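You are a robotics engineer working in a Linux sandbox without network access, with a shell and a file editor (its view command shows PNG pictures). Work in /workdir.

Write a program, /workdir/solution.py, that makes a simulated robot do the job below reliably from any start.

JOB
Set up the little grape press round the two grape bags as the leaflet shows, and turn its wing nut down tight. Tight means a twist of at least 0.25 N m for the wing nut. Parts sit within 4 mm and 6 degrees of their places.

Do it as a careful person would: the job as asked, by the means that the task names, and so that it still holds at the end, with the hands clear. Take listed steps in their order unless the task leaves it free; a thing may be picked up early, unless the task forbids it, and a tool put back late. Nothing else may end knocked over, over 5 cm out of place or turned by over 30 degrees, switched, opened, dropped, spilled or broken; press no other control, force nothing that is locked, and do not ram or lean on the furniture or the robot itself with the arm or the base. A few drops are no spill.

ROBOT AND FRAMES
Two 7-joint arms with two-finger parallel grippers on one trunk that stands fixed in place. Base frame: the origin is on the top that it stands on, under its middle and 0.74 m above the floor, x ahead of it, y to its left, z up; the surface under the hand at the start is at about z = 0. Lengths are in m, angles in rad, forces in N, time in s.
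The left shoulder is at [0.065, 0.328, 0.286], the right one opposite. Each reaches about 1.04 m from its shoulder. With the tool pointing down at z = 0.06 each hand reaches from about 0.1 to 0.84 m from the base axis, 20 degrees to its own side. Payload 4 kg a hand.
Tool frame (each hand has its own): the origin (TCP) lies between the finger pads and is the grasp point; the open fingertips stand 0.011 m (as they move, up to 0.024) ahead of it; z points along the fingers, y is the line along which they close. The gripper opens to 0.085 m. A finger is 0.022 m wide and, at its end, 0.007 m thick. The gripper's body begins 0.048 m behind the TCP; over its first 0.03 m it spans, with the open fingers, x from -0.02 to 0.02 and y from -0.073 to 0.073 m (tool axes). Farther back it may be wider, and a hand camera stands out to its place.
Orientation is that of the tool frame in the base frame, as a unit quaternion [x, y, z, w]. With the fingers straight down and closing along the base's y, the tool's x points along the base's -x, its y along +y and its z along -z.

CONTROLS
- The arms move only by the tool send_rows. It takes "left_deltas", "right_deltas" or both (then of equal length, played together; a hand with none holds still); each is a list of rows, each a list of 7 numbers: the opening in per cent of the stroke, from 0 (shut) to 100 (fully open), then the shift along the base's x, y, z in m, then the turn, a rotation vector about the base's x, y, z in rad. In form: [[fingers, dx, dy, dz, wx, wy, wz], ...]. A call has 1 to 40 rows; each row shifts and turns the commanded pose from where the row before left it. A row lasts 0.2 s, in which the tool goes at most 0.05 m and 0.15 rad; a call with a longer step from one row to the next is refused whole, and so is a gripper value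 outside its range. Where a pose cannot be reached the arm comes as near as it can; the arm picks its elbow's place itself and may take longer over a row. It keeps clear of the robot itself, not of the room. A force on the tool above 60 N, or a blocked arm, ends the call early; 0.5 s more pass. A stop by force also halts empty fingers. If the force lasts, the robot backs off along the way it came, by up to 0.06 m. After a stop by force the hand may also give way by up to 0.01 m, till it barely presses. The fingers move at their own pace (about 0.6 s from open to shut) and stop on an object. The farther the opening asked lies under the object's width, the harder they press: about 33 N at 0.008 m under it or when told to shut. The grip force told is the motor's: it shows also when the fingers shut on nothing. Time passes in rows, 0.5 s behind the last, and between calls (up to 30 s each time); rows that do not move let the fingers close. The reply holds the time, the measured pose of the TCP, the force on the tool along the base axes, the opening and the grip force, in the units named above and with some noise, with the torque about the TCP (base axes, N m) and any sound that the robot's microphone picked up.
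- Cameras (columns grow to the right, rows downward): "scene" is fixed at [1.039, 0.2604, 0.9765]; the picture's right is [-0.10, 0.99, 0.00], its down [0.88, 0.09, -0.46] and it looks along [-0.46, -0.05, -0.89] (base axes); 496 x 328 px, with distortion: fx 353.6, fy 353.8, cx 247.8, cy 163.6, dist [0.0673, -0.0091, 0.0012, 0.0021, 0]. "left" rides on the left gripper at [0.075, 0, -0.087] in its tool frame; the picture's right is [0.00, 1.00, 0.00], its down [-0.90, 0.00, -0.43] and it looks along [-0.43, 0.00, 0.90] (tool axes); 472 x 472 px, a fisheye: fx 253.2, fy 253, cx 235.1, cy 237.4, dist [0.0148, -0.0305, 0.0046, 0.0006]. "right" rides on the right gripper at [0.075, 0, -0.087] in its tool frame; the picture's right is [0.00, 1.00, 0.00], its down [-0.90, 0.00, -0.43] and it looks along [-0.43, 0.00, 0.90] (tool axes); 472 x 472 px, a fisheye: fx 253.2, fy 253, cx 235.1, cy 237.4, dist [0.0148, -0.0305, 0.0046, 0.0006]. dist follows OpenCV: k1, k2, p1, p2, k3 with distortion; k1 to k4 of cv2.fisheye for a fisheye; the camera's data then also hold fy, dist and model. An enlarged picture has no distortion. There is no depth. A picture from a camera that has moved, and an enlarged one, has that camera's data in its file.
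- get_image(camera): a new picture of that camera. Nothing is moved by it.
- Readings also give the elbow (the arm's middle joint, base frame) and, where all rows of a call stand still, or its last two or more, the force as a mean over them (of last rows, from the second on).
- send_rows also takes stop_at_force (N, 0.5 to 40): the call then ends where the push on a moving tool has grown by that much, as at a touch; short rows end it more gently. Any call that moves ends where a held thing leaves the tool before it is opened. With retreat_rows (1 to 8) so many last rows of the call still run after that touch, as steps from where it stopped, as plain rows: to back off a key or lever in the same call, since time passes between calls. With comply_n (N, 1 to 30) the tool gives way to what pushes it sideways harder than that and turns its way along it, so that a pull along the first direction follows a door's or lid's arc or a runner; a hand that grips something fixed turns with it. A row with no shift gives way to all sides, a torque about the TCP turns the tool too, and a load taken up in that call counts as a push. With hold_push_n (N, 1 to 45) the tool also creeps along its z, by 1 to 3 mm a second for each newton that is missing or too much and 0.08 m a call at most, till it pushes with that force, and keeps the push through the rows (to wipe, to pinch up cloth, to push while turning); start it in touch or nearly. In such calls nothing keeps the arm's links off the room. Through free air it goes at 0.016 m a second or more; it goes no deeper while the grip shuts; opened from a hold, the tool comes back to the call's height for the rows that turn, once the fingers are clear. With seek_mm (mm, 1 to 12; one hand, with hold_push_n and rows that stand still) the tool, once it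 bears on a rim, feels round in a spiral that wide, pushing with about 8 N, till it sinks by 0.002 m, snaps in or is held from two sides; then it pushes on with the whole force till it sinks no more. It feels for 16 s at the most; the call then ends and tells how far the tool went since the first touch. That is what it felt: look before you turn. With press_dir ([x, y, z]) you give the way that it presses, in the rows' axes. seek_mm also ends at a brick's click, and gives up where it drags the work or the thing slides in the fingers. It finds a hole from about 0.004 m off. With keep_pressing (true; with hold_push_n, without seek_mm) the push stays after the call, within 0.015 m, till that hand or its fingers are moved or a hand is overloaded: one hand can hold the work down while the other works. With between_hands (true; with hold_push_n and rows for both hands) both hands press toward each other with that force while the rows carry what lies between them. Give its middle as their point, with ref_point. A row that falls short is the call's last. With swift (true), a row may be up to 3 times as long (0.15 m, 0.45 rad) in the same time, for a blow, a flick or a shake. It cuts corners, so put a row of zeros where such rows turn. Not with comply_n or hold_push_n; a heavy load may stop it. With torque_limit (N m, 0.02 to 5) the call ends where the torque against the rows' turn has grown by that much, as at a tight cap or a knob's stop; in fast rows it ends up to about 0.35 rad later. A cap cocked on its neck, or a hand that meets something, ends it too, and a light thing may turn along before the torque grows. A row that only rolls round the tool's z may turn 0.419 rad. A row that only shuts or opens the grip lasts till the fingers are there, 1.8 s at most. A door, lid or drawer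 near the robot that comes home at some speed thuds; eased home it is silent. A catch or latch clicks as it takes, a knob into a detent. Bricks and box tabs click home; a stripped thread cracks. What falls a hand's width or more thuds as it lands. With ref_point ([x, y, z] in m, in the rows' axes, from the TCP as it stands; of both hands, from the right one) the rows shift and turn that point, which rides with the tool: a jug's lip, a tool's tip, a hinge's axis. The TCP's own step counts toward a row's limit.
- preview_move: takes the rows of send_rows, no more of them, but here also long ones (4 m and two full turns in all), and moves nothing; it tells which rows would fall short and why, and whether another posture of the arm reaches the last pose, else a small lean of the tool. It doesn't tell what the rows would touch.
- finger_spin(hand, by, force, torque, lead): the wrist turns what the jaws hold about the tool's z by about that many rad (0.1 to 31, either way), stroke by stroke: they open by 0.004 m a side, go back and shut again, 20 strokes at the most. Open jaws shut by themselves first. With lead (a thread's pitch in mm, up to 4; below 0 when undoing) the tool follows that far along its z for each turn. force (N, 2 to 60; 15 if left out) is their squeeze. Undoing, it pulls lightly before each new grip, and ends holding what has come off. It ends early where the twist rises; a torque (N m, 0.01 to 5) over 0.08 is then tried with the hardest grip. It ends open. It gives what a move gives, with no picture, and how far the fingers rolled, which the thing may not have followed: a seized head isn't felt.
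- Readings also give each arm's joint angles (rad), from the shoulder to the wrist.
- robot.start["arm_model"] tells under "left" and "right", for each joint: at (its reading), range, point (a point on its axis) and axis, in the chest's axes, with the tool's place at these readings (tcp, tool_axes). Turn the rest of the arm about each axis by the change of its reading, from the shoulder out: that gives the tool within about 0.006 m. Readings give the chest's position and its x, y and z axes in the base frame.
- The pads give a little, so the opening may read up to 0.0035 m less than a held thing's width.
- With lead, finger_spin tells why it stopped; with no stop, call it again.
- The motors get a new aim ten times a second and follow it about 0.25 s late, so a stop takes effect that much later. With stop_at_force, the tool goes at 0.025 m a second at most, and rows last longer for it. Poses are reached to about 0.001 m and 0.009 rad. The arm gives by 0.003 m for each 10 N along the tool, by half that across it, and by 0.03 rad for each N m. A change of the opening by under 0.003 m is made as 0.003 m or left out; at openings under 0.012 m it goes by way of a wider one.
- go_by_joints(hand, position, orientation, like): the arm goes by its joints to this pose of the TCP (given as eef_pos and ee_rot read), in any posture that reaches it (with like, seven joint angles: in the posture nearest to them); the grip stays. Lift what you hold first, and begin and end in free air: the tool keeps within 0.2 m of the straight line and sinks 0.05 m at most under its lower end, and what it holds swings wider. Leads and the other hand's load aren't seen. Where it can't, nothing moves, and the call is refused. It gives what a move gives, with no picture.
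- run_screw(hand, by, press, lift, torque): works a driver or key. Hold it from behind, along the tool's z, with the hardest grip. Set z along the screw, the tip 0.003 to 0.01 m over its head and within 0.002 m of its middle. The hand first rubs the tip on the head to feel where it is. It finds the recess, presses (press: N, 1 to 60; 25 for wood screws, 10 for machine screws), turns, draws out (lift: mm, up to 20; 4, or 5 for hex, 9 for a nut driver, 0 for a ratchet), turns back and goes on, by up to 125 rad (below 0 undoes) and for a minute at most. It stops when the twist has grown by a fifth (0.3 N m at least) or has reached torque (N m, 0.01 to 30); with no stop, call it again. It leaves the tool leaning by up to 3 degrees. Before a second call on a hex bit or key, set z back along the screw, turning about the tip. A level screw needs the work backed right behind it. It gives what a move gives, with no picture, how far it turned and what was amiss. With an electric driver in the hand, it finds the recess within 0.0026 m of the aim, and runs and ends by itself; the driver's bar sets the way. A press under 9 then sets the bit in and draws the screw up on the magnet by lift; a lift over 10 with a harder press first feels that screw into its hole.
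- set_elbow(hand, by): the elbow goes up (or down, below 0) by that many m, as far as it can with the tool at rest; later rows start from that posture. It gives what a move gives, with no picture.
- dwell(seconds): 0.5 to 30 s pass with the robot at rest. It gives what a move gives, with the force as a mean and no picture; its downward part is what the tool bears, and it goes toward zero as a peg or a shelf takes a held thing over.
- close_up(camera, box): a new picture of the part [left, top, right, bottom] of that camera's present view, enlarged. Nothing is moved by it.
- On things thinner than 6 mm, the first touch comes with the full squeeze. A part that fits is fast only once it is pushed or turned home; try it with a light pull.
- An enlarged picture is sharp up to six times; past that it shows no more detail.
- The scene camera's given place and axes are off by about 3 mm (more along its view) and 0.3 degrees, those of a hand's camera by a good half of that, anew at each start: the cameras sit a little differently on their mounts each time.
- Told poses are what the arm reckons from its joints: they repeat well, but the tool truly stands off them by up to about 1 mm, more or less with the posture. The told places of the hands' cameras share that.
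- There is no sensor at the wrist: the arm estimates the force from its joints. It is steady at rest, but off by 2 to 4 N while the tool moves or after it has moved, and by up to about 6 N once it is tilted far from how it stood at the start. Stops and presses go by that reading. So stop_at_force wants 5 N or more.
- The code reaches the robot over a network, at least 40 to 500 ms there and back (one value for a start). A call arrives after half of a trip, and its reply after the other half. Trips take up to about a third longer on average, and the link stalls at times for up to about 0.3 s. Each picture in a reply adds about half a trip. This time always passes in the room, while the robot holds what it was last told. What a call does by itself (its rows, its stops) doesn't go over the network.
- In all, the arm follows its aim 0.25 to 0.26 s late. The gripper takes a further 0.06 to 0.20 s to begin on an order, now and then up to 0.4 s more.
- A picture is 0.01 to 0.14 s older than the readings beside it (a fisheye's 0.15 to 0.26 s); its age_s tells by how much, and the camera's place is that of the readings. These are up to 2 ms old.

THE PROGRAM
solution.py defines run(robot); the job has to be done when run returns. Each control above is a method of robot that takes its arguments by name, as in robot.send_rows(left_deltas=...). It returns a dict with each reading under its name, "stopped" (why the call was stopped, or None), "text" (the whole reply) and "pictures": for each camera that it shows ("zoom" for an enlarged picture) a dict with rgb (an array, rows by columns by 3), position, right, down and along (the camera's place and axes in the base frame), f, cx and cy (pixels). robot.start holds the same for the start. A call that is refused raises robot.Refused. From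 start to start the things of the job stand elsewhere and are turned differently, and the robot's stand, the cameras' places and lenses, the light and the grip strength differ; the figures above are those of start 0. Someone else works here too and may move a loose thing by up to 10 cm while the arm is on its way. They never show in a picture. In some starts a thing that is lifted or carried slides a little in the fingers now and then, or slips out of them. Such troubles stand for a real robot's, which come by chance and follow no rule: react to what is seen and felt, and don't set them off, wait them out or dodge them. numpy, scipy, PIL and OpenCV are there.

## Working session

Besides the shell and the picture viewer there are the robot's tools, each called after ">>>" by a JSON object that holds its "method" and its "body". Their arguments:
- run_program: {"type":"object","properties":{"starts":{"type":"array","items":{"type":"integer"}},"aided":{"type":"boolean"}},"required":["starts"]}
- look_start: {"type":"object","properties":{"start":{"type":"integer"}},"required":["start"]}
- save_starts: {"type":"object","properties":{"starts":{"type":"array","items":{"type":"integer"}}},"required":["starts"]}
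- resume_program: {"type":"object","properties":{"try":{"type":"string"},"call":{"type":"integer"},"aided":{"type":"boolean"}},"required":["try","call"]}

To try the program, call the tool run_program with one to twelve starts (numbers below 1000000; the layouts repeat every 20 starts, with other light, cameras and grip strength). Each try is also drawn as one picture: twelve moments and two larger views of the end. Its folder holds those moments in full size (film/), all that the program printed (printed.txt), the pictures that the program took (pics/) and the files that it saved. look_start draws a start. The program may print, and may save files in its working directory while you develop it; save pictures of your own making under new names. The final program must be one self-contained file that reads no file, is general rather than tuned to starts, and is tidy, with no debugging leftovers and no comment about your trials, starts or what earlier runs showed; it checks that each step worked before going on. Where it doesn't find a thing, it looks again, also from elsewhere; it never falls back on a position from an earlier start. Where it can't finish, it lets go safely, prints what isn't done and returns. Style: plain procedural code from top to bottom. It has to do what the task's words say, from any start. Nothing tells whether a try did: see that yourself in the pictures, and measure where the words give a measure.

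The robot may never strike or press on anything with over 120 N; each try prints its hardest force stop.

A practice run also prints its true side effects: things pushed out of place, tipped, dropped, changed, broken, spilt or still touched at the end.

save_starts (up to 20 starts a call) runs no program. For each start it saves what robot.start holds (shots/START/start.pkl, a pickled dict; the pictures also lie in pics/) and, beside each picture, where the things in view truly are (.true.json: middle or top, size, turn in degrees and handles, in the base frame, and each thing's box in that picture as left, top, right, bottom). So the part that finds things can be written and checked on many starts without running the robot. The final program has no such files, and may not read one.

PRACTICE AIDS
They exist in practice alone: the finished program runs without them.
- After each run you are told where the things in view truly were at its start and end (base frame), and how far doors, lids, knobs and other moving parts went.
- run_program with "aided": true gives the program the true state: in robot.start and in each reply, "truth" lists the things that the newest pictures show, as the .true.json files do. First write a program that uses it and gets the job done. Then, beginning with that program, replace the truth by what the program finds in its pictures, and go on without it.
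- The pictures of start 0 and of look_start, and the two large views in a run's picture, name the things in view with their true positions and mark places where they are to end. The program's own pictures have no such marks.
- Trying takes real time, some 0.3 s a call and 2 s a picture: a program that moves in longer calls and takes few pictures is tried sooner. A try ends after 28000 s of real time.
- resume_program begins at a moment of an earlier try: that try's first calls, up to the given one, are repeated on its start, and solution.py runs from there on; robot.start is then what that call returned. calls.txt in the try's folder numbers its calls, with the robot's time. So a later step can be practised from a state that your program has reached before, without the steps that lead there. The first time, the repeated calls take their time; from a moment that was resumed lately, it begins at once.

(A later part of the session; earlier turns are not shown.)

```bash
cd /workdir; ls -R runs/004_start1 | head -50; cat runs/004_start1/calls.txt; python3 -c "
from PIL import Image
import glob
fs=sorted(glob.glob('runs/004_start1/pics/*zoom*.png'));print(fs)
M=Image.new('RGB',(496*2,330*3))
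for i,f in enumerate(fs): M.paste(Image.open(f),((i%2)*496,(i//2)*330))
M=M.resize((M.width*3//2,M.height*3//2),Image.LANCZOS)
M.save('v/a.png')"
```

```text
runs/004_start1:
calls.txt
film
film.png
pics
printed.txt
solution.py

runs/004_start1/film:
00_0s.png
01_0s.png
02_0s.png
03_0s.png
04_0s.png
05_0s.png
06_4s.png
07_4s.png
08_4s.png
09_4s.png
10_4s.png
11_4s.png

runs/004_start1/pics:
000_left.json
000_left.png
000_right.json
000_right.png
000_scene.json
000_scene.png
002_zoom.json
002_zoom.png
003_zoom.json
003_zoom.png
004_zoom.json
004_zoom.png
005_zoom.json
005_zoom.png
006_zoom.json
006_zoom.png
1 3.0 s send_rows
2 3.1 s close_up
3 3.3 s close_up
4 3.5 s close_up
5 3.6 s close_up
6 3.8 s close_up
['runs/004_start1/pics/002_zoom.png', 'runs/004_start1/pics/003_zoom.png', 'runs/004_start1/pics/004_zoom.png', 'runs/004_start1/pics/005_zoom.png', 'runs/004_start1/pics/006_zoom.png']
```

View /workdir/v/a.png

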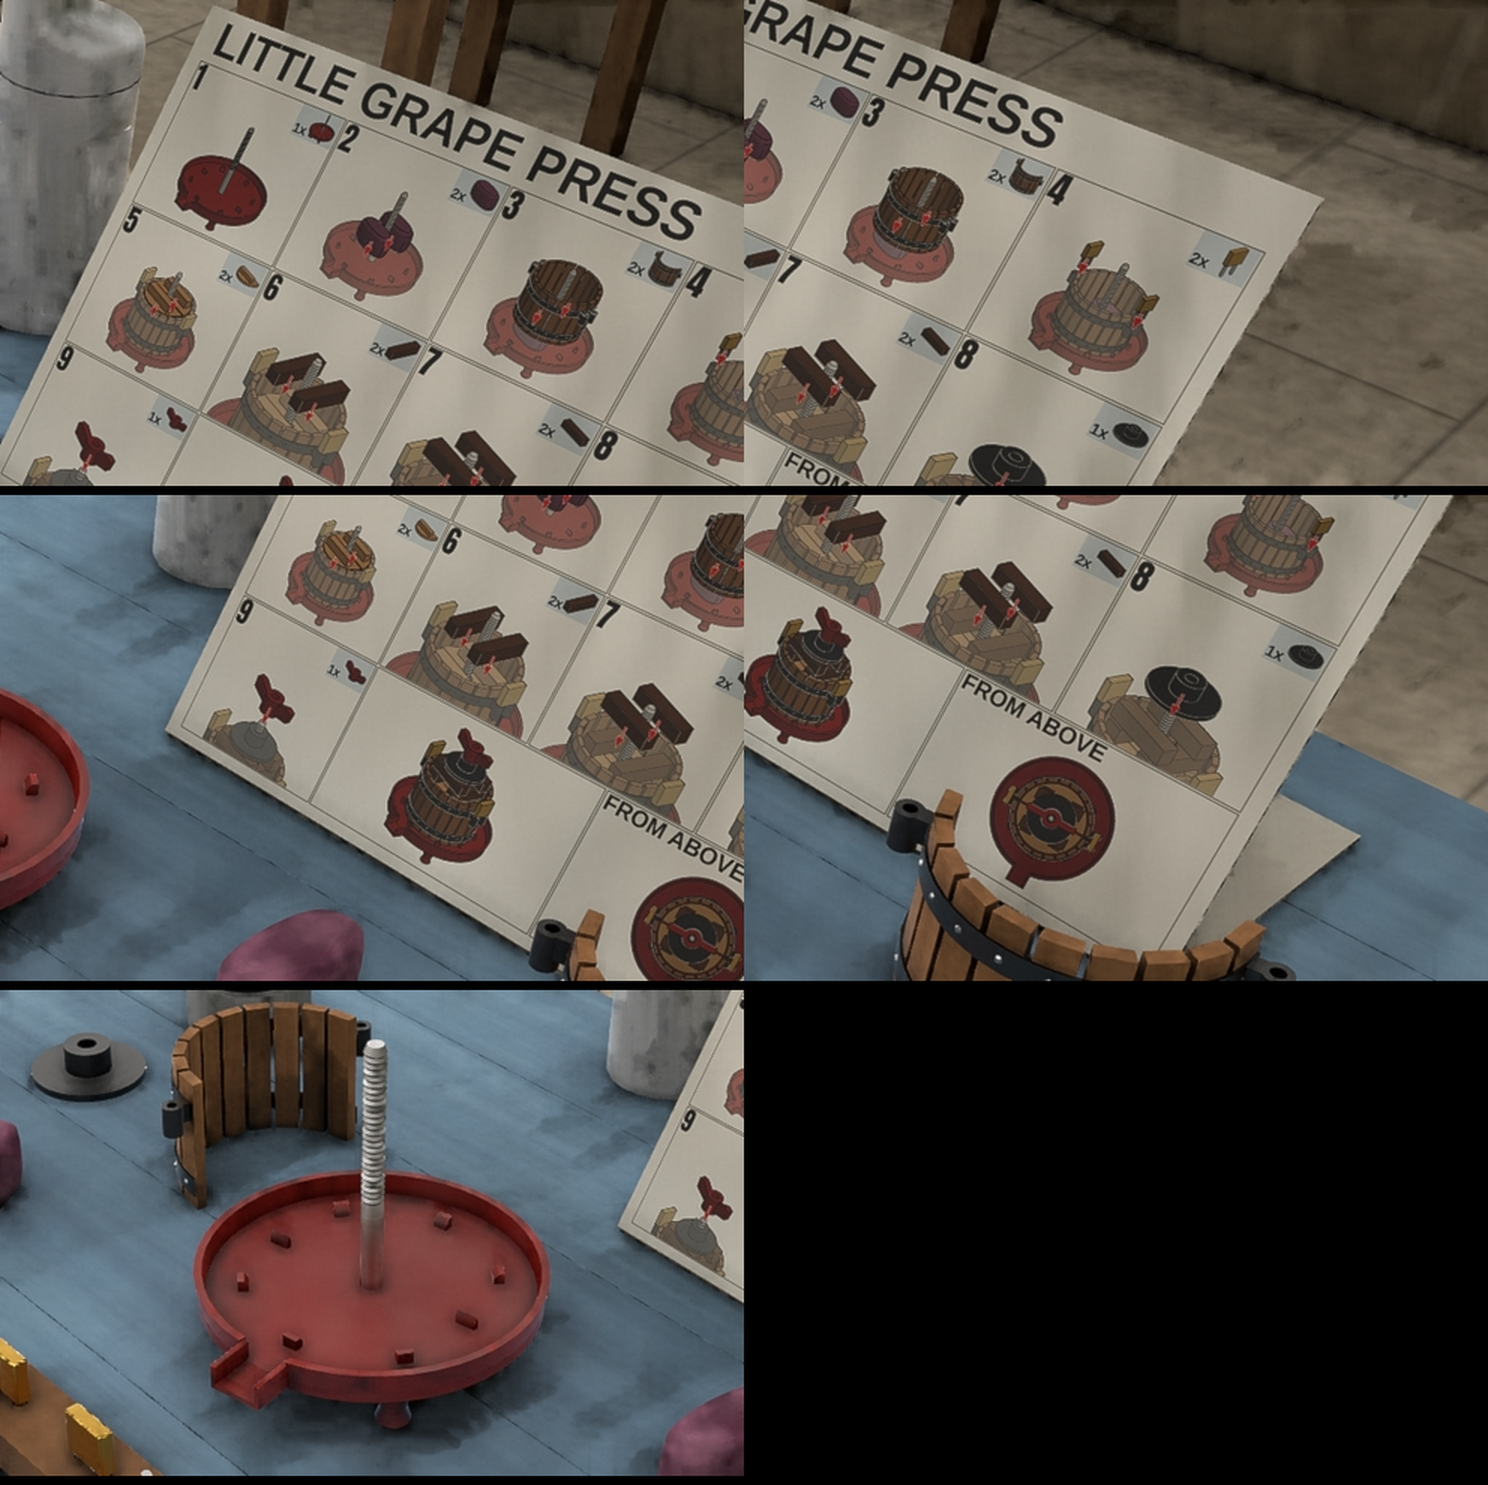

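```bash
cd /workdir; cat > solution.py <<'EOF'
import numpy as np, pickle
from scipy.spatial.transform import Rotation as Rot
from PIL import Image
import cv2
def proj(pic,P):
    d=np.asarray(P)-pic['position']; x=d@pic['right'];y=d@pic['down'];z=d@pic['along']
    r=np.hypot(x,y);th=np.arctan2(r,z);k=pic['dist']
    td=th*(1+k[0]*th**2+k[1]*th**4+k[2]*th**6+k[3]*th**8)
    return pic['cx']+pic['f']*td*x/r,pic['cy']+pic['fy']*td*y/r
def run(robot):
    st=robot.start
    T={t['name']:t for t in st['truth']}
    lf=T['leaflet']
    yaw=np.radians(lf['yaw']); c=np.array(lf['centre'])
    n=np.array([np.sin(yaw),-np.cos(yaw),0]); u=np.array([np.cos(yaw),np.sin(yaw),0])
    R0=np.diag([-1.,1,-1])
    r=robot.send_rows(right_deltas=[[100,0,-0.03,0.01,0,0,0]]*8)
    for tl in (25,15,5):
        R=Rot.from_rotvec(u*np.radians(tl)).as_matrix()@Rot.from_euler('z',yaw+np.pi/2).as_matrix()@R0
        tilt=np.radians(45)
        nn=n*np.cos(tilt)+np.array([0,0,np.sin(tilt)])
        cam=c+nn*0.30
        p=cam-R@np.array([0.075,0,-0.087])
        print(p,R)
        try:
            r=robot.go_by_joints(hand='left',position=list(p),orientation=list(Rot.from_matrix(R).as_quat()))
            break
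        except robot.Refused as e: print(e)
    print(r['text'])
    r=robot.get_image(camera='left')
    pic=r['pictures']['left']
    up=np.array([0,0,1.])*np.cos(np.radians(28))-n*np.sin(np.radians(28))
    for b in (0.075,-0.015,-0.10):
        for a in (-0.15,-0.05,0.05,0.15):
            x,y=proj(pic,c+n*0.025+u*a+up*b)
            r=robot.close_up(camera='left',box=[int(x-48),int(y-48),int(x+48),int(y+48)])
    z=r['pictures']['zoom']; print({k:(v.shape if k=='rgb' else v) for k,v in z.items()}); print(r['text'])
EOF
cat > mont.py <<'EOF'
import sys,glob
from PIL import Image
out=sys.argv[1]; cols=int(sys.argv[2]); sc=float(sys.argv[3]); fs=sys.argv[4:]
ims=[Image.open(f).convert('RGB') for f in fs]
w=max(i.width for i in ims);h=max(i.height for i in ims)
M=Image.new('RGB',(w*cols,h*((len(ims)+cols-1)//cols)))
for i,m in enumerate(ims): M.paste(m,((i%cols)*w,(i//cols)*h))
if sc!=1: M=M.resize((int(M.width*sc),int(M.height*sc)),Image.LANCZOS)
M.save(out)
EOF
```

```text
(no output)
```

>>> {"method": "run_program", "body": {"starts": [0], "aided": true}}

```text
start 0: the program ran to its end; ended at 13 s after 15 calls; force stops 0; side effects: none; picture: runs/005_start0/film.png
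truly, at the start (base frame, m): press pan middle [0.424, 0.158, 0.105], turned 49.0 degrees; basket half middle [0.154, -0.015, 0.05], turned -134.0 degrees; staple middle [0.522, -0.016, 0.033], turned 135.0 degrees; grape bag middle [0.287, -0.071, 0.025], turned 128.0 degrees; press board middle [0.186, -0.253, 0.015], turned -156.0 degrees; press block middle [0.369, -0.146, 0.011], turned 81.0 degrees; press block middle [0.353, -0.002, 0.011], turned 156.0 degrees; basket half middle [0.547, 0.445, 0.05], turned -127.0 degrees; staple middle [0.581, 0.044, 0.033], turned 135.0 degrees; grape bag middle [0.648, 0.178, 0.025], turned 141.0 degrees; press board middle [0.706, 0.285, 0.015], turned -54.0 degrees; press block middle [0.861, 0.313, 0.011], turned -11.0 degrees; press block middle [0.729, 0.435, 0.011], turned -175.0 degrees; thrust plate middle [0.138, 0.166, 0.013], turned 132.0 degrees; wing nut middle [0.58, 0.306, 0.017], turned -44.0 degrees; leaflet middle [0.344, 0.551, 0.133], turned 49.0 degrees
truly, at the end (base frame, m): press pan middle [0.424, 0.158, 0.105], turned 49.0 degrees; basket half middle [0.154, -0.015, 0.05], turned -134.0 degrees; staple middle [0.522, -0.016, 0.033], turned 135.0 degrees; grape bag middle [0.287, -0.071, 0.025], turned 128.0 degrees; press board middle [0.186, -0.253, 0.015], turned -156.0 degrees; press block middle [0.369, -0.146, 0.011], turned 81.0 degrees; press block middle [0.353, -0.002, 0.011], turned 156.0 degrees; basket half middle [0.547, 0.445, 0.05], turned -127.0 degrees; staple middle [0.581, 0.044, 0.033], turned 135.0 degrees; grape bag middle [0.648, 0.178, 0.025], turned 141.0 degrees; press board middle [0.706, 0.285, 0.015], turned -54.0 degrees; press block middle [0.861, 0.313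, 0.011], turned -11.0 degrees; press block middle [0.729, 0.435, 0.011], turned -175.0 degrees; thrust plate middle [0.138, 0.166, 0.013], turned 132.0 degrees; wing nut middle [0.58, 0.306, 0.017], turned -44.0 degrees; leaflet middle [0.344, 0.551, 0.133], turned 49.0 degrees
[0.42504914 0.48054506 0.29797963] [[ 6.83999170e-01 -6.56059029e-01 -3.18954051e-01]
 [-5.94591407e-01 -7.54709580e-01  2.77262526e-01]
 [-4.22618262e-01 -6.79291627e-17 -9.06307787e-01]]
t: 7.5
left_eef_pos: [0.4252, 0.4807, 0.2977]
left_ee_rot: [0.915, -0.342, -0.202, -0.075]
left_ft_force: [0.5, 0.2, -0.2]
left_wrist_torque: [-0.04, -0.14, -0.1]
left_gripper_width: 0.0852
left_grasp_force: 0.0
left_joint angles: [0.415, 0.506, 0.892, 1.482, 0.01, 1.51, 1.161]
left_elbow: [0.2529, 0.2529, 0.652]
right_eef_pos: [0.3719, -0.2955, 0.3923]
right_ee_rot: [0.001, 1.0, 0.001, 0.0]
right_ft_force: [0.9, 1.0, 1.1]
right_wrist_torque: [-0.04, 0.11, -0.06]
right_gripper_width: 0.0852
right_grasp_force: 0.0
right_joint angles: [0.147, -0.003, 0.042, 1.59, -0.002, 1.555, 3.035]
right_elbow: [0.0599, -0.3349, 0.7069]
chest position: [-0.0001, 0.0, 0.2859]
chest axes: [[1.0, 0.0, 0.0], [0.0, 1.0, 0.0], [0.0, 0.0, 1.0]]
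{'position': array([0.5046, 0.4118, 0.3451]), 'right': array([-0.6563, -0.7545,  0.0017]), 'down': array([-0.4812,  0.4203,  0.7693]), 'along': array([-0.5811,  0.5041, -0.6389]), 'f': 773.3, 'cx': 675.1, 'cy': 650.6, 'age_s': 0.225, 'rgb': (472, 472, 3)}
3.05 times; it has an f, cx and cy of its own
```

```bash
cd /workdir; python3 mont.py v/a.png 4 1 runs/005_start0/pics/*zoom.png
```

```text
(no output)
```

View /workdir/v/a.png

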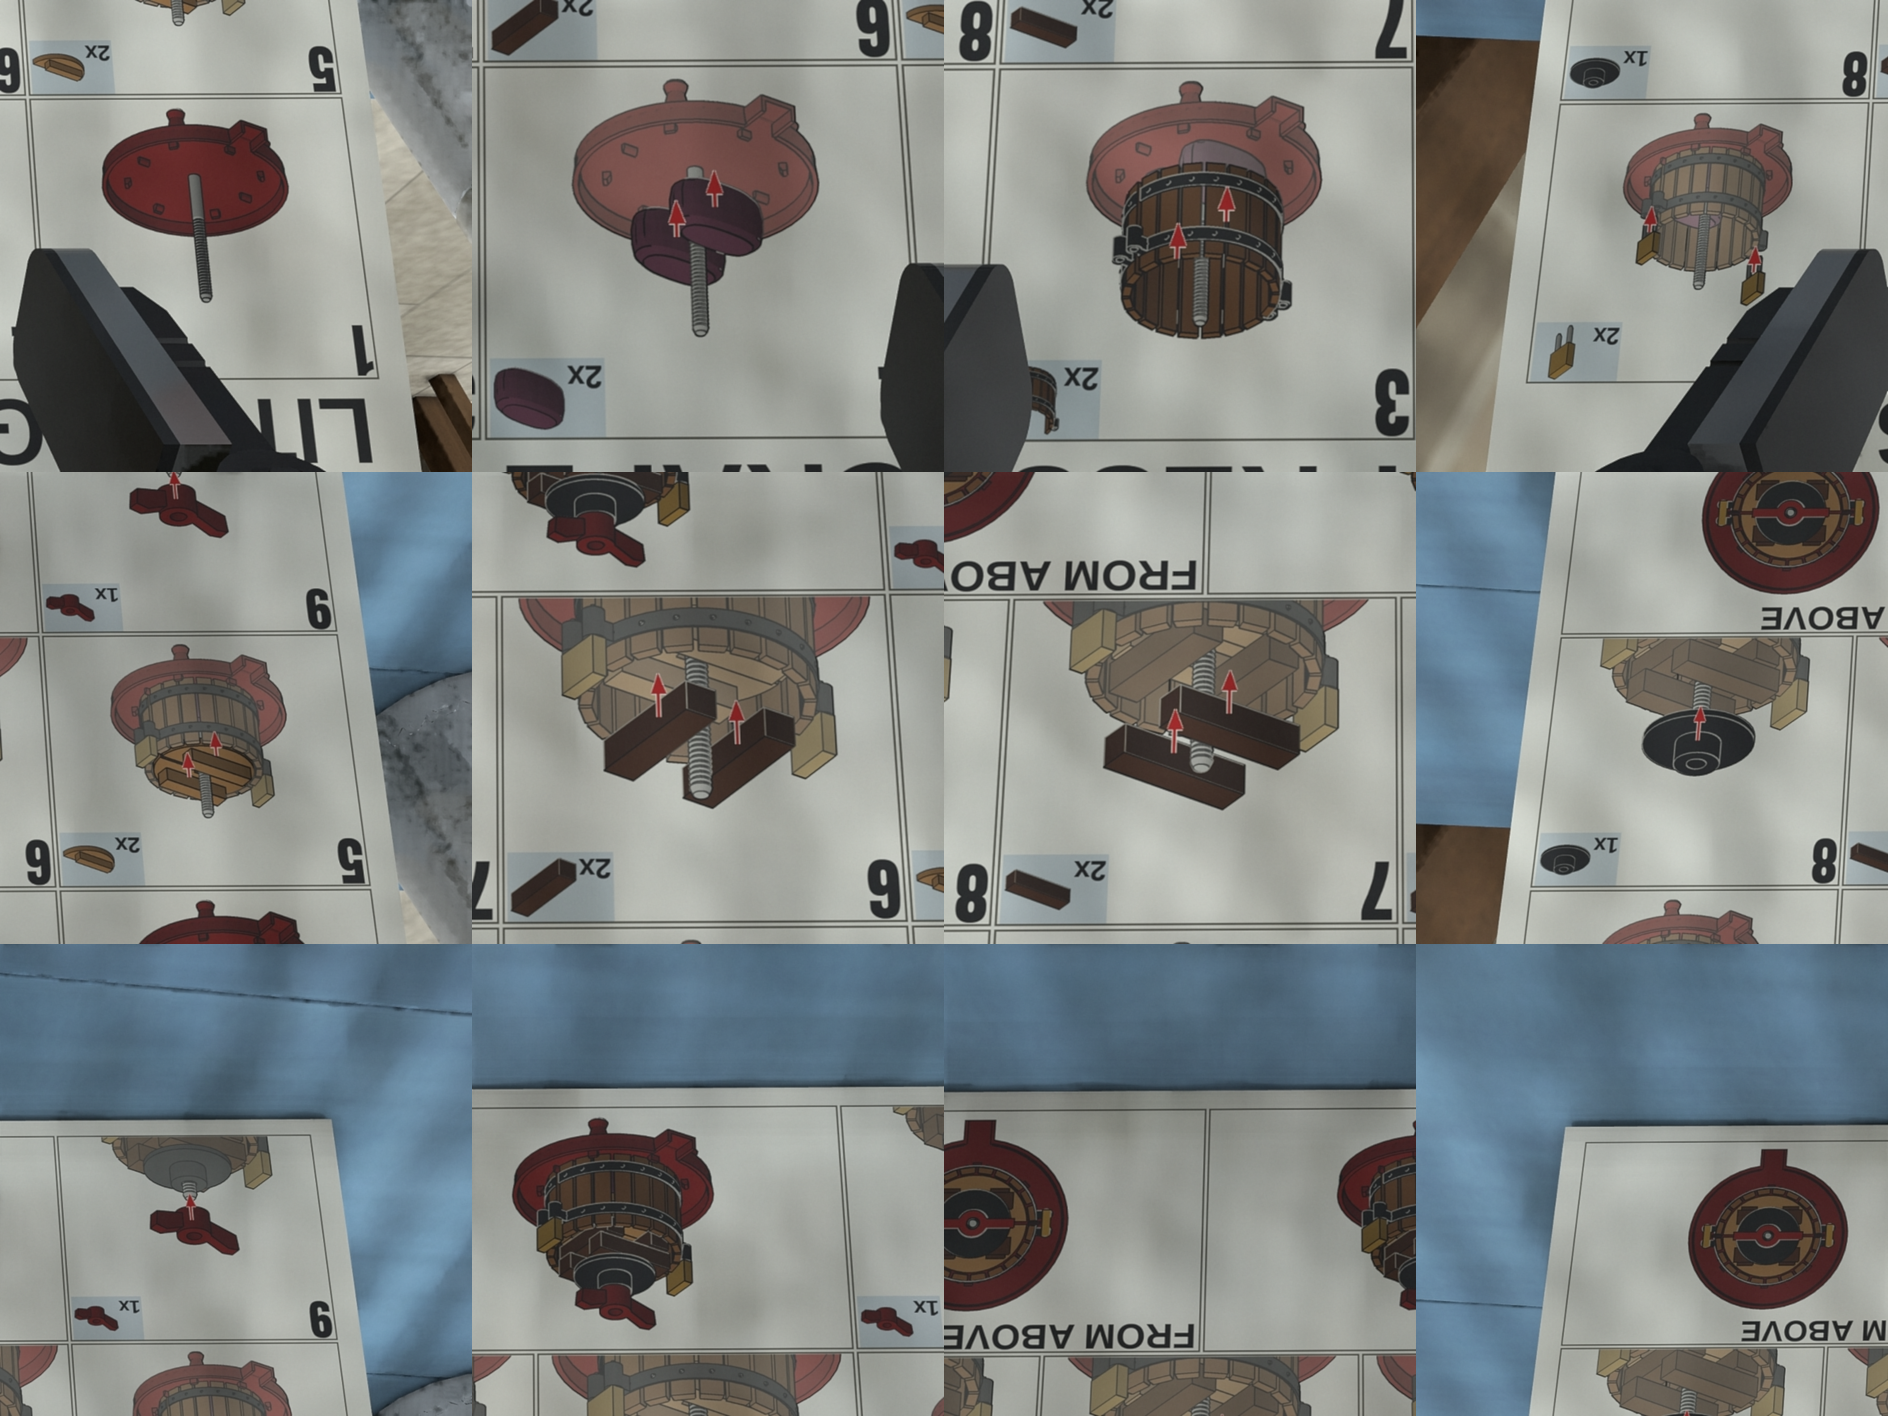

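```bash
cd /workdir; python3 - <<'EOF'
s=open('solution.py').read()
i=s.index("    for b in (0.075")
s=s[:i]+'''    for a,b in ((0.125,-0.085),(-0.03,-0.085),(-0.05,0.06),(-0.05,-0.015),(0.05,-0.015),(-0.15,-0.02),(0.15,-0.015),(0.05,0.06)):
        x,y=proj(pic,c+n*0.025+u*a+up*b)
        r=robot.close_up(camera='left',box=[int(x-24),int(y-24),int(x+24),int(y+24)])
        print(r['text'])
'''
open('solution.py','w').write(s)
EOF
```

```text
(no output)
```

>>> {"method": "run_program", "body": {"starts": [0], "aided": true}}

```text
start 0: the program ran to its end; ended at 11 s after 11 calls; force stops 0; side effects: none; picture: runs/006_start0/film.png
truly, at the start (base frame, m): press pan middle [0.424, 0.158, 0.105], turned 49.0 degrees; basket half middle [0.154, -0.015, 0.05], turned -134.0 degrees; staple middle [0.522, -0.016, 0.033], turned 135.0 degrees; grape bag middle [0.287, -0.071, 0.025], turned 128.0 degrees; press board middle [0.186, -0.253, 0.015], turned -156.0 degrees; press block middle [0.369, -0.146, 0.011], turned 81.0 degrees; press block middle [0.353, -0.002, 0.011], turned 156.0 degrees; basket half middle [0.547, 0.445, 0.05], turned -127.0 degrees; staple middle [0.581, 0.044, 0.033], turned 135.0 degrees; grape bag middle [0.648, 0.178, 0.025], turned 141.0 degrees; press board middle [0.706, 0.285, 0.015], turned -54.0 degrees; press block middle [0.861, 0.313, 0.011], turned -11.0 degrees; press block middle [0.729, 0.435, 0.011], turned -175.0 degrees; thrust plate middle [0.138, 0.166, 0.013], turned 132.0 degrees; wing nut middle [0.58, 0.306, 0.017], turned -44.0 degrees; leaflet middle [0.344, 0.551, 0.133], turned 49.0 degrees
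truly, at the end (base frame, m): press pan middle [0.424, 0.158, 0.105], turned 49.0 degrees; basket half middle [0.154, -0.015, 0.05], turned -134.0 degrees; staple middle [0.522, -0.016, 0.033], turned 135.0 degrees; grape bag middle [0.287, -0.071, 0.025], turned 128.0 degrees; press board middle [0.186, -0.253, 0.015], turned -156.0 degrees; press block middle [0.369, -0.146, 0.011], turned 81.0 degrees; press block middle [0.353, -0.002, 0.011], turned 156.0 degrees; basket half middle [0.547, 0.445, 0.05], turned -127.0 degrees; staple middle [0.581, 0.044, 0.033], turned 135.0 degrees; grape bag middle [0.648, 0.178, 0.025], turned 141.0 degrees; press board middle [0.706, 0.285, 0.015], turned -54.0 degrees; press block middle [0.861, 0.313, 0.011], turned -11.0 degrees; press block middle [0.729, 0.435, 0.011], turned -175.0 degrees; thrust plate middle [0.138, 0.166, 0.013], turned 132.0 degrees; wing nut middle [0.58, 0.306, 0.017], turned -44.0 degrees; leaflet middle [0.344, 0.551, 0.133], turned 49.0 degrees
[0.42504914 0.48054506 0.29797963] [[ 6.83999170e-01 -6.56059029e-01 -3.18954051e-01]
 [-5.94591407e-01 -7.54709580e-01  2.77262526e-01]
 [-4.22618262e-01 -6.79291627e-17 -9.06307787e-01]]
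t: 7.4
left_eef_pos: [0.4247, 0.4803, 0.2974]
left_ee_rot: [0.914, -0.343, -0.202, -0.077]
left_ft_force: [0.4, 0.3, 0.0]
left_wrist_torque: [-0.01, -0.17, -0.11]
left_gripper_width: 0.0852
left_grasp_force: 0.0
left_joint angles: [0.424, 0.501, 0.894, 1.491, 0.014, 1.503, 1.157]
left_elbow: [0.2509, 0.2519, 0.652]
right_eef_pos: [0.3715, -0.2957, 0.3919]
right_ee_rot: [0.001, 1.0, 0.001, 0.0]
right_ft_force: [0.0, 1.1, 0.8]
right_wrist_torque: [-0.1, 0.11, -0.05]
right_gripper_width: 0.0852
right_grasp_force: 0.0
right_joint angles: [0.147, -0.003, 0.044, 1.592, -0.002, 1.553, 3.037]
right_elbow: [0.06, -0.335, 0.7068]
chest position: [-0.0001, 0.0, 0.2859]
chest axes: [[1.0, 0.0, 0.0], [0.0, 1.0, 0.0], [0.0, 0.0, 1.0]]
6.95 times; it has an f, cx and cy of its own
6.95 times; it has an f, cx and cy of its own
6.95 times; it has an f, cx and cy of its own
6.95 times; it has an f, cx and cy of its own
6.95 times; it has an f, cx and cy of its own
6.95 times; it has an f, cx and cy of its own
6.95 times; it has an f, cx and cy of its own
6.95 times; it has an f, cx and cy of its own
```

```bash
cd /workdir; python3 -c "
from PIL import Image
import glob
fs=sorted(glob.glob('runs/006_start0/pics/*zoom*.png'))
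M=Image.new('RGB',(472*4,472*2))
for i,f in enumerate(fs): M.paste(Image.open(f).rotate(180),((i%4)*472,(i//4)*472))
M.save('v/a.png')"
```

```text
(no output)
```

View /workdir/v/a.png

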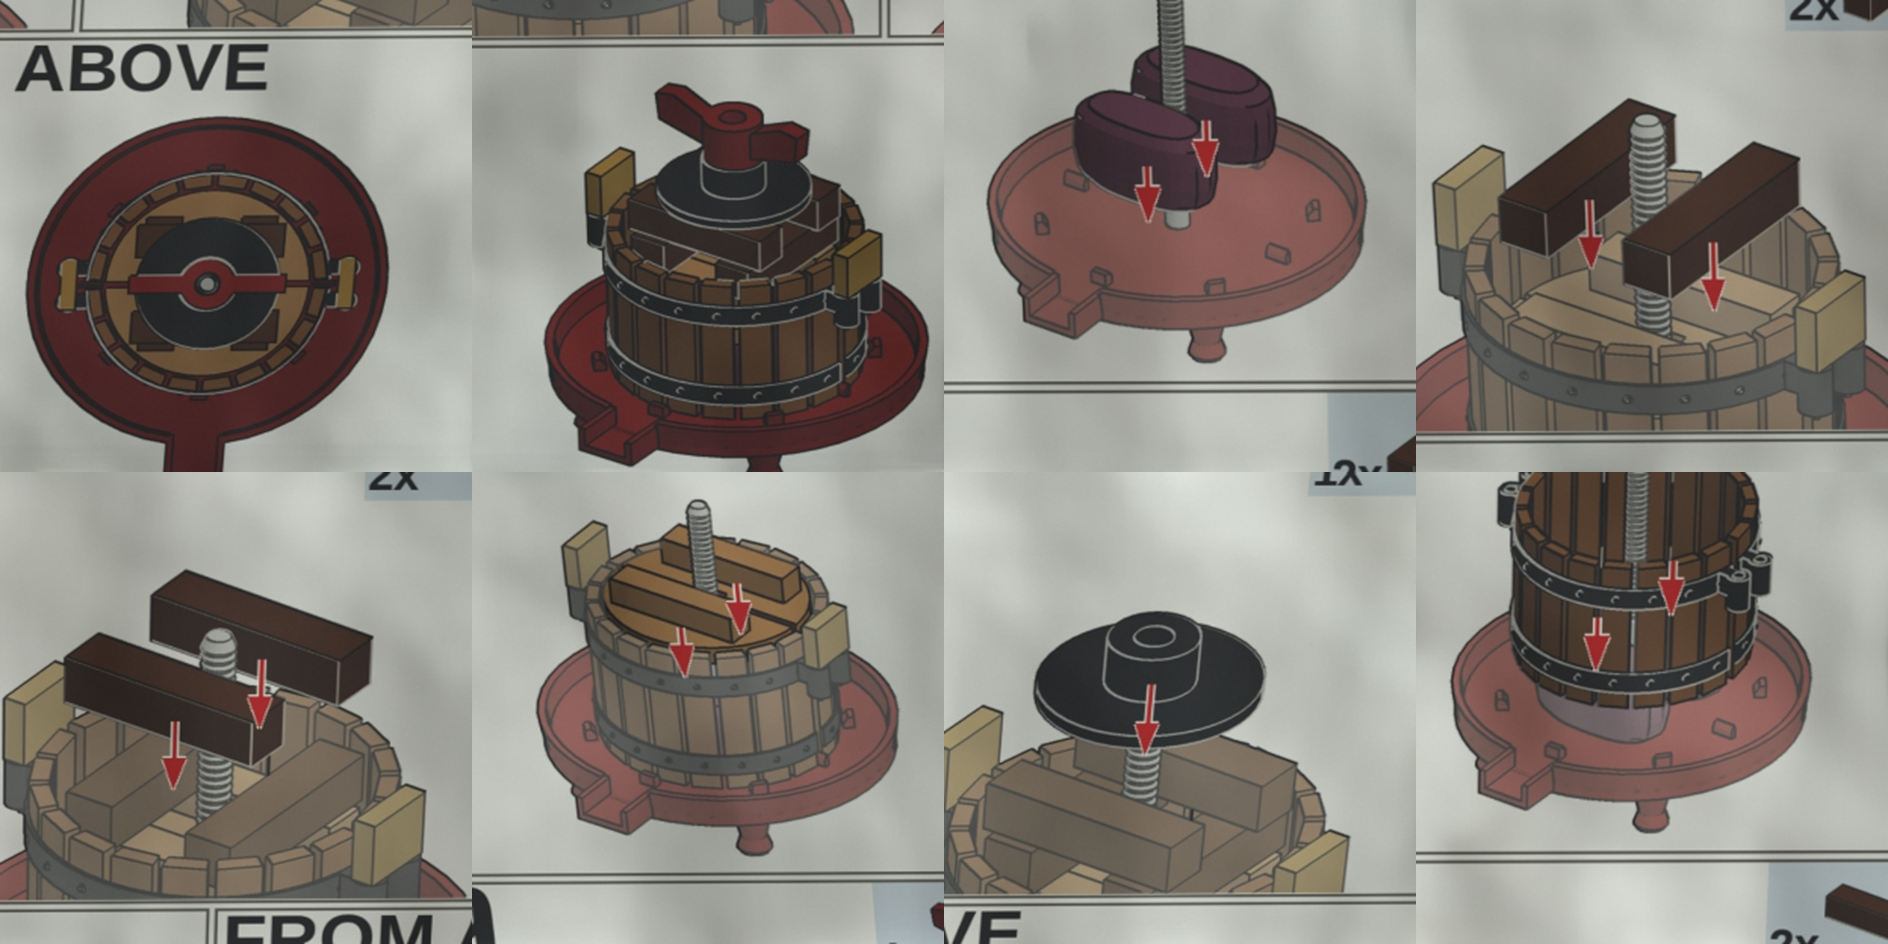

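```bash
cd /workdir; mkdir -p src
cat > src/x_basic.py <<'EOF'
import numpy as np, cv2, pickle
from scipy.spatial.transform import Rotation as Rot
def rz(a): return Rot.from_rotvec([0,0,a]).as_matrix()
def rotm(axis,a):
    x,y,z=axis; K=np.array([[0,-z,y],[z,0,-x],[-y,x,0]]); return np.eye(3)+np.sin(a)*K+(1-np.cos(a))*K@K
def mk(R,p):
    T=np.eye(4);T[:3,:3]=R;T[:3,3]=p;return T
def project(pic,P):
    d=np.atleast_2d(P)-pic['position']; x=d@pic['right'];y=d@pic['down'];z=d@pic['along']
    k=pic.get('dist'); fy=pic.get('fy',pic['f'])
    if k is None: a,b=x/z,y/z
    elif pic['model']=='fisheye':
        r=np.hypot(x,y)+1e-12;th=np.arctan2(r,z)
        td=th*(1+k[0]*th**2+k[1]*th**4+k[2]*th**6+k[3]*th**8); a,b=td*x/r,td*y/r
    else:
        x,y=x/z,y/z;r2=x*x+y*y;g=1+k[0]*r2+k[1]*r2**2+k[4]*r2**3
        a=x*g+2*k[2]*x*y+k[3]*(r2+2*x*x);b=y*g+k[2]*(r2+2*y*y)+2*k[3]*x*y
    return np.stack([pic['cx']+pic['f']*a,pic['cy']+fy*b],-1)
def fk(arm,q):
    R=np.eye(3);p=np.zeros(3);ax=[];pt=[]
    for i in range(7):
        a=np.array(arm['axis'][i]);a=a/np.linalg.norm(a);c=np.array(arm['point'][i])+[0,0,0.2858]
        ax.append(R@a);pt.append(R@c+p)
        Q=rotm(a,q[i]-arm['at'][i]); p=p+R@(c-Q@c);R=R@Q
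    return mk(R@np.array(arm['tool_axes']).T,R@(np.array(arm['tcp'])+[0,0,0.2858])+p),np.array(ax),np.array(pt)
def ik(arm,T,q):
    q=np.array(q,float);lo,hi=np.array(arm['range']).T
    for it in range(80):
        F,ax,pt=fk(arm,q)
        e=np.r_[T[:3,3]-F[:3,3],0.3*Rot.from_matrix(T[:3,:3]@F[:3,:3].T).as_rotvec()]
        if np.linalg.norm(e)<3e-4 and it>5: return q
        J=np.r_[np.cross(ax,F[:3,3]-pt).T,0.3*ax.T]
        Ji=J.T@np.linalg.inv(J@J.T+1e-4*np.eye(6))
        n=np.zeros(7);n[2]=-0.3*q[2]*(it<20)
        d=Ji@e+n-Ji@(J@n); d*=min(1,0.4/np.abs(d).max())
        q=q+d; q[6]=(q[6]+np.pi)%(2*np.pi)-np.pi; q[:6]=np.clip(q[:6],lo[:6]+.03,hi[:6]-.03)
    return None
def ik0(arm,T):
    b=np.array(arm['point'][0]);w=T[:3,3]-0.31*T[:3,2]
    az=np.arctan2(w[1]-b[1],w[0]-b[0])*arm['axis'][0][2]
    q=ik(arm,T,[az,0.3,0,1.5,0,1.3,0])
    return None if q is None or abs(q[6])>3.0 else q
CT=np.stack([[0,1,0],[-0.902,0,-0.432],[-0.432,0,0.902]],1)
def look_pose(c,az,el,dist,off=0):
    al=-np.array([np.cos(el)*np.cos(az),np.cos(el)*np.sin(az),np.sin(el)])
    right=np.array([np.sin(az),-np.cos(az),0]); 
    out=[]
    for s in (1,-1):
        Rc=np.stack([s*right,np.cross(al,s*right),al],1)
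        Rc=Rc@rotm([1,0,0],-off)
        R=Rot.from_matrix(Rc@CT.T).as_matrix()
        out.append(mk(R,c-al*dist-R@[0.075,0,-0.087]))
    return sorted(out,key=lambda T:T[2,2])
def zoom(robot,cam,pic,c,rad):
    u=np.cross(c-pic['position'],[0.1,0.2,1]);u/=np.linalg.norm(u);v=np.cross(u,c-pic['position']);v/=np.linalg.norm(v)
    a=np.linspace(0,6.28,12)[:,None]
    p=project(pic,c+rad*(np.cos(a)*u+np.sin(a)*v));H,W=pic['rgb'].shape[:2]
    lo=np.maximum(p.min(0),0);hi=np.minimum(p.max(0),[W,H])
    return robot.close_up(camera=cam,box=[int(lo[0]),int(lo[1]),int(hi[0]),int(hi[1])])
EOF
cat > src/x_explore.py <<'EOF'
def run(robot):
    st=robot.start; AM=st['arm_model']; tr=st['truth']; log=[]
    def go(h,T):
        q=ik0(AM[h],T)
        if q is None: print('no ik'); return False
        try:
            r=robot.go_by_joints(hand=h,position=T[:3,3].tolist(),orientation=Rot.from_matrix(T[:3,:3]).as_quat().tolist(),like=q.tolist())
        except robot.Refused as e: print(e); return False
        print(h,np.round(q,2),r[h+'_joint angles'],r['t'],r['stopped'])
        return True
    def dz(h,d):
        n=int(abs(d)/0.04)+1
        return robot.send_rows(**{h+'_deltas':[[100,0,0,d/n,0,0,0]]*n})
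    robot.send_rows(right_deltas=[[100,0,-0.03,0.01,0,0,0]]*8,left_deltas=[[100,0,0.0,0.015,0,0,0]]*8)
    sc=robot.get_image(camera='scene')['pictures']['scene']
    for i in (0,2,7,9,10,12,13,14):
        c=np.array(tr[i]['centre']); r=zoom(robot,'scene',sc,c,max(tr[i]['size'])*0.65); log.append((i,'scene',r))
    for i,h in ((0,'left'),(7,'left'),(10,'left'),(14,'left'),(9,'left'),(8,'left'),(13,'right'),(5,'right')):
        t=tr[i];c=np.array(t['centre']);rad=max(t['size'])*0.62
        if i==13:
            go('left',mk(np.diag([1.,-1,-1]),[0.5,0.45,0.42]))
        n=0
        for az,el in ((0,89),(180,55),(270,55),(90,55),(0,55),(225,50)):
            for T in look_pose(c,np.radians(az),np.radians(el),0.34 if i==0 else 0.27,0.15)[:2 if el>80 else 1]:
                H=T.copy();H[2,3]=max(0.33,T[2,3])
                if ik0(AM[h],T) is None or not go(h,H): continue
                dz(h,T[2,3]-H[2,3]); robot.dwell(seconds=0.5)
                r=robot.get_image(camera=h); log.append((i,h,r))
                r=zoom(robot,h,r['pictures'][h],c,rad); log.append((i,h,r))
                dz(h,H[2,3]-T[2,3]); n+=1
                break
            if n>=4: break
    pickle.dump(log,open('explore.pkl','wb'))
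EOF
cat src/x_basic.py src/x_explore.py > solution.py; python3 - <<'EOF'
exec(open('src/x_basic.py').read())
import json
D=pickle.load(open('shots/0/start.pkl','rb'));AM=D['arm_model']
tr=json.load(open('shots/0/pics/000_scene.true.json'))['things']
for h in AM:
    F,ax,pt=fk(AM[h],np.zeros(7)); print(np.round(F,4));print(np.round(ax,3),np.round(pt,4))
for i,h in ((0,'left'),(7,'left'),(10,'left'),(14,'left'),(9,'left'),(8,'left'),(13,'right'),(5,'right')):
    c=np.array(tr[i]['centre'])
    print(tr[i]['name'],[(np.round(T[:3,3],2).tolist(),ik0(AM[h],T) is not None) for az,el in ((0,89),(180,55),(270,55),(90,55),(0,55),(225,50)) for T in look_pose(c,np.radians(az),np.radians(el),0.34 if i==0 else 0.27,0.15)[:1]])
EOF
```

```text
[[-1.0000e+00  3.0000e-04 -1.0000e-04  5.9900e-02]
 [-3.0000e-04 -1.0000e+00 -1.0000e-04  3.2850e-01]
 [-1.0000e-04 -1.0000e-04  1.0000e+00  1.3304e+00]
 [ 0.0000e+00  0.0000e+00  0.0000e+00  1.0000e+00]]
[[ 0.  0. -1.]
 [-0.  1.  0.]
 [-0. -0.  1.]
 [-0.  1.  0.]
 [-0. -0.  1.]
 [-0.  1.  0.]
 [-0. -0.  1.]] [[0.06   0.33   0.1575]
 [0.06   0.3354 0.2858]
 [0.06   0.3417 0.4962]
 [0.06   0.3353 0.7065]
 [0.0599 0.3289 0.9149]
 [0.0599 0.3287 1.0209]
 [0.0599 0.3285 1.1884]]
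[[-1.0000e+00  0.0000e+00  0.0000e+00  6.0000e-02]
 [-0.0000e+00 -1.0000e+00 -1.0000e-04 -3.2860e-01]
 [ 0.0000e+00 -1.0000e-04  1.0000e+00  1.3304e+00]
 [ 0.0000e+00  0.0000e+00  0.0000e+00  1.0000e+00]]
[[ 0.  0.  1.]
 [-0.  1.  0.]
 [ 0.  0. -1.]
 [-0.  1.  0.]
 [ 0.  0. -1.]
 [-0.  1.  0.]
 [-0.  0. -1.]] [[ 0.06   -0.33    0.1575]
 [ 0.06   -0.3354  0.2858]
 [ 0.06   -0.3418  0.4962]
 [ 0.06   -0.3353  0.7066]
 [ 0.0599 -0.329   0.915 ]
 [ 0.0599 -0.3288  1.0209]
 [ 0.0599 -0.3286  1.1883]]
press pan [([0.38, 0.16, 0.34], True), ([0.33, 0.16, 0.32], True), ([0.42, 0.06, 0.32], True), ([0.42, 0.25, 0.32], True), ([0.52, 0.16, 0.32], True), ([0.34, 0.08, 0.31], True)]
basket half [([0.5, 0.44, 0.22], True), ([0.49, 0.44, 0.21], True), ([0.55, 0.39, 0.21], True), ([0.55, 0.5, 0.21], True), ([0.6, 0.44, 0.21], True), ([0.5, 0.4, 0.21], True)]
press board [([0.66, 0.28, 0.18], True), ([0.65, 0.28, 0.18], True), ([0.71, 0.23, 0.18], True), ([0.71, 0.34, 0.18], True), ([0.76, 0.28, 0.18], False), ([0.66, 0.24, 0.17], True)]
wing nut [([0.54, 0.31, 0.18], True), ([0.52, 0.31, 0.18], True), ([0.58, 0.25, 0.18], True), ([0.58, 0.36, 0.18], True), ([0.64, 0.31, 0.18], True), ([0.53, 0.26, 0.17], True)]
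grape bag [([0.6, 0.18, 0.19], True), ([0.59, 0.18, 0.19], True), ([0.65, 0.12, 0.19], True), ([0.65, 0.23, 0.19], True), ([0.7, 0.18, 0.19], False), ([0.6, 0.13, 0.18], True)]
staple [([0.54, 0.04, 0.2], True), ([0.52, 0.04, 0.19], True), ([0.58, -0.01, 0.19], True), ([0.58, 0.1, 0.19], True), ([0.64, 0.04, 0.19], False), ([0.53, -0.01, 0.19], True)]
thrust plate [([0.09, 0.17, 0.18], True), ([0.08, 0.17, 0.17], True), ([0.14, 0.11, 0.17], True), ([0.14, 0.22, 0.17], True), ([0.19, 0.17, 0.17], True), ([0.09, 0.12, 0.17], True)]
press block [([0.33, -0.15, 0.18], True), ([0.31, -0.15, 0.17], True), ([0.37, -0.2, 0.17], True), ([0.37, -0.09, 0.17], True), ([0.43, -0.15, 0.17], True), ([0.32, -0.2, 0.17], False)]
```

>>> {"method": "run_program", "body": {"starts": [0], "aided": true}}

```text
start 0: the program ran to its end; ended at 446 s after 197 calls; force stops 0; side effects: none; picture: runs/007_start0/film.png
truly, at the start (base frame, m): press pan middle [0.424, 0.158, 0.105], turned 49.0 degrees; basket half middle [0.154, -0.015, 0.05], turned -134.0 degrees; staple middle [0.522, -0.016, 0.033], turned 135.0 degrees; grape bag middle [0.287, -0.071, 0.025], turned 128.0 degrees; press board middle [0.186, -0.253, 0.015], turned -156.0 degrees; press block middle [0.369, -0.146, 0.011], turned 81.0 degrees; press block middle [0.353, -0.002, 0.011], turned 156.0 degrees; basket half middle [0.547, 0.445, 0.05], turned -127.0 degrees; staple middle [0.581, 0.044, 0.033], turned 135.0 degrees; grape bag middle [0.648, 0.178, 0.025], turned 141.0 degrees; press board middle [0.706, 0.285, 0.015], turned -54.0 degrees; press block middle [0.861, 0.313, 0.011], turned -11.0 degrees; press block middle [0.729, 0.435, 0.011], turned -175.0 degrees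; thrust plate middle [0.138, 0.166, 0.013], turned 132.0 degrees; wing nut middle [0.58, 0.306, 0.017], turned -44.0 degrees; leaflet middle [0.344, 0.551, 0.133], turned 49.0 degrees
truly, at the end (base frame, m): press pan middle [0.424, 0.158, 0.105], turned 49.0 degrees; basket half middle [0.154, -0.015, 0.05], turned -134.0 degrees; staple middle [0.522, -0.016, 0.033], turned 135.0 degrees; grape bag middle [0.287, -0.071, 0.025], turned 128.0 degrees; press board middle [0.186, -0.253, 0.015], turned -156.0 degrees; press block middle [0.369, -0.146, 0.011], turned 81.0 degrees; press block middle [0.353, -0.002, 0.011], turned 156.0 degrees; basket half middle [0.547, 0.445, 0.05], turned -127.0 degrees; staple middle [0.581, 0.044, 0.033], turned 135.0 degrees; grape bag middle [0.648, 0.178, 0.025], turned 141.0 degrees; press board middle [0.706, 0.285, 0.015], turned -54.0 degrees; press block middle [0.861, 0.313, 0.011], turned -11.0 degrees; press block middle [0.729, 0.435, 0.011], turned -175.0 degrees; thrust plate middle [0.138, 0.166, 0.013], turned 132.0 degrees; wing nut middle [0.58, 0.306, 0.017], turned -44.0 degrees; leaflet middle [0.344, 0.551, 0.133], turned 49.0 degrees
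 131.8 None
no ik
no ik
left [ 0.24  0.58 -0.19  1.07  0.49  1.36  1.89] [0.243, 0.585, -0.188, 1.066, 0.487, 1.361, 1.89] 141.0 None
left [ 0.06  0.2   0.    1.59  0.02  1.07 -0.06] [0.108, 0.206, 0.063, 1.588, 0.003, 1.072, -0.049] 152.8 None
no ik
left [ 0.29  0.6  -0.08  1.01  0.34  1.65  1.23] [0.272, 0.595, -0.11, 1.014, 0.356, 1.644, 1.211] 162.8 None
left [-0.19  0.55  0.1   1.08 -0.35  1.6  -1.29] [-0.185, 0.552, 0.112, 1.08, -0.358, 1.599, -1.279] 176.2 None
no ik
left [ 0.26  0.28 -0.17  1.54  0.45  1.21  1.8 ] [0.237, 0.276, -0.201, 1.546, 0.459, 1.208, 1.787] 191.4 None
left [ 0.34  0.42  0.04  1.28  0.07  1.17 -0.33] [0.353, 0.422, 0.054, 1.283, 0.068, 1.173, -0.325] 203.7 None
left [ 0.16  0.38 -0.26  1.37  0.24  1.12  2.68] [0.133, 0.391, -0.302, 1.363, 0.257, 1.126, 2.663] 218.8 None
no ik
left [ 0.05  0.71  0.13  0.8  -0.4   1.65 -1.55] [0.054, 0.707, 0.145, 0.808, -0.407, 1.642, -1.539] 237.1 None
left [ 0.49  0.57 -0.14  1.1   0.48  1.43  1.69] [0.48, 0.565, -0.159, 1.098, 0.485, 1.426, 1.684] 252.6 None
left [ 0.67  0.42  0.07  1.28  0.14  1.21 -0.64] [0.668, 0.426, 0.065, 1.279, 0.143, 1.213, -0.649] 265.5 None
left [ 0.51  0.39 -0.23  1.35  0.31  1.18  2.35] [0.49, 0.396, -0.251, 1.351, 0.321, 1.18, 2.339] 280.4 None
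no ik
left [ 0.34  0.56  0.17  1.07 -0.4   1.46 -1.73] [0.353, 0.564, 0.206, 1.07, -0.422, 1.47, -1.717] 299.9 None
left [ 0.78  0.66 -0.1   0.92  0.46  1.59  1.5 ] [0.775, 0.663, -0.122, 0.923, 0.478, 1.593, 1.484] 317.0 None
left [-0.28  0.35 -0.01  1.06  0.    1.73  0.27] [-0.255, 0.353, 0.026, 1.063, -0.01, 1.726, 0.281] 326.7 None
right [ 1.79  0.46  0.21  1.23  0.19  1.47 -1.63] [1.798, 0.456, 0.209, 1.236, 0.19, 1.47, -1.632] 341.1 None
right [ 1.66  0.47 -0.1   1.22  0.36  1.51  1.36] [1.649, 0.475, -0.117, 1.213, 0.365, 1.524, 1.356] 356.2 None
right [ 1.54  0.11  0.23  1.72 -0.12  1.01 -2.85] [1.574, 0.11, 0.264, 1.721, -0.129, 1.011, -2.831] 374.8 None
no ik
right [ 1.17  0.58  0.08  1.03 -0.32  1.67 -1.12] [1.147, 0.583, 0.031, 1.03, -0.305, 1.663, -1.127] 385.9 None
right [ 0.82 -0.11  0.03  1.93  0.22  1.14 -0.87] [0.859, -0.115, 0.059, 1.934, 0.23, 1.134, -0.878] 394.5 None
right [ 0.77 -0.15 -0.08  1.97  0.25  1.12  2.21] [0.801, -0.154, -0.049, 1.974, 0.253, 1.117, 2.199] 409.5 None
right [ 0.19  0.01  0.09  1.82 -0.33  1.29 -1.58] [0.197, 0.012, 0.101, 1.826, -0.328, 1.285, -1.578] 426.9 None
right [ 0.8   0.36 -0.04  1.39  0.22  1.63  0.72] [0.773, 0.361, -0.075, 1.388, 0.234, 1.632, 0.712] 439.8 None
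```

```bash
cd /workdir; ls runs/007_start0; ls runs/007_start0/pics/*zoom.png | wc -l; fs=($(ls runs/007_start0/pics/*zoom.png)); echo ${fs[@]##*/}; python3 mont.py v/a.png 4 1 ${fs[@]:8:12}; python3 mont.py v/b.png 4 1 ${fs[@]:20:12}; python3 mont.py v/c.png 4 1 ${fs[@]:32:8} ${fs[@]:0:4}
```

```text
calls.txt
explore.pkl
film
film.png
pics
printed.txt
solution.py
39
003_zoom.png 004_zoom.png 005_zoom.png 006_zoom.png 007_zoom.png 008_zoom.png 009_zoom.png 010_zoom.png 016_zoom.png 023_zoom.png 030_zoom.png 038_zoom.png 045_zoom.png 052_zoom.png 060_zoom.png 067_zoom.png 074_zoom.png 081_zoom.png 088_zoom.png 095_zoom.png 102_zoom.png 109_zoom.png 116_zoom.png 123_zoom.png 130_zoom.png 137_zoom.png 144_zoom.png 151_zoom.png 158_zoom.png 165_zoom.png 172_zoom.png 180_zoom.png 187_zoom.png 193_zoom.png 200_zoom.png 206_zoom.png 213_zoom.png 220_zoom.png 226_zoom.png
```

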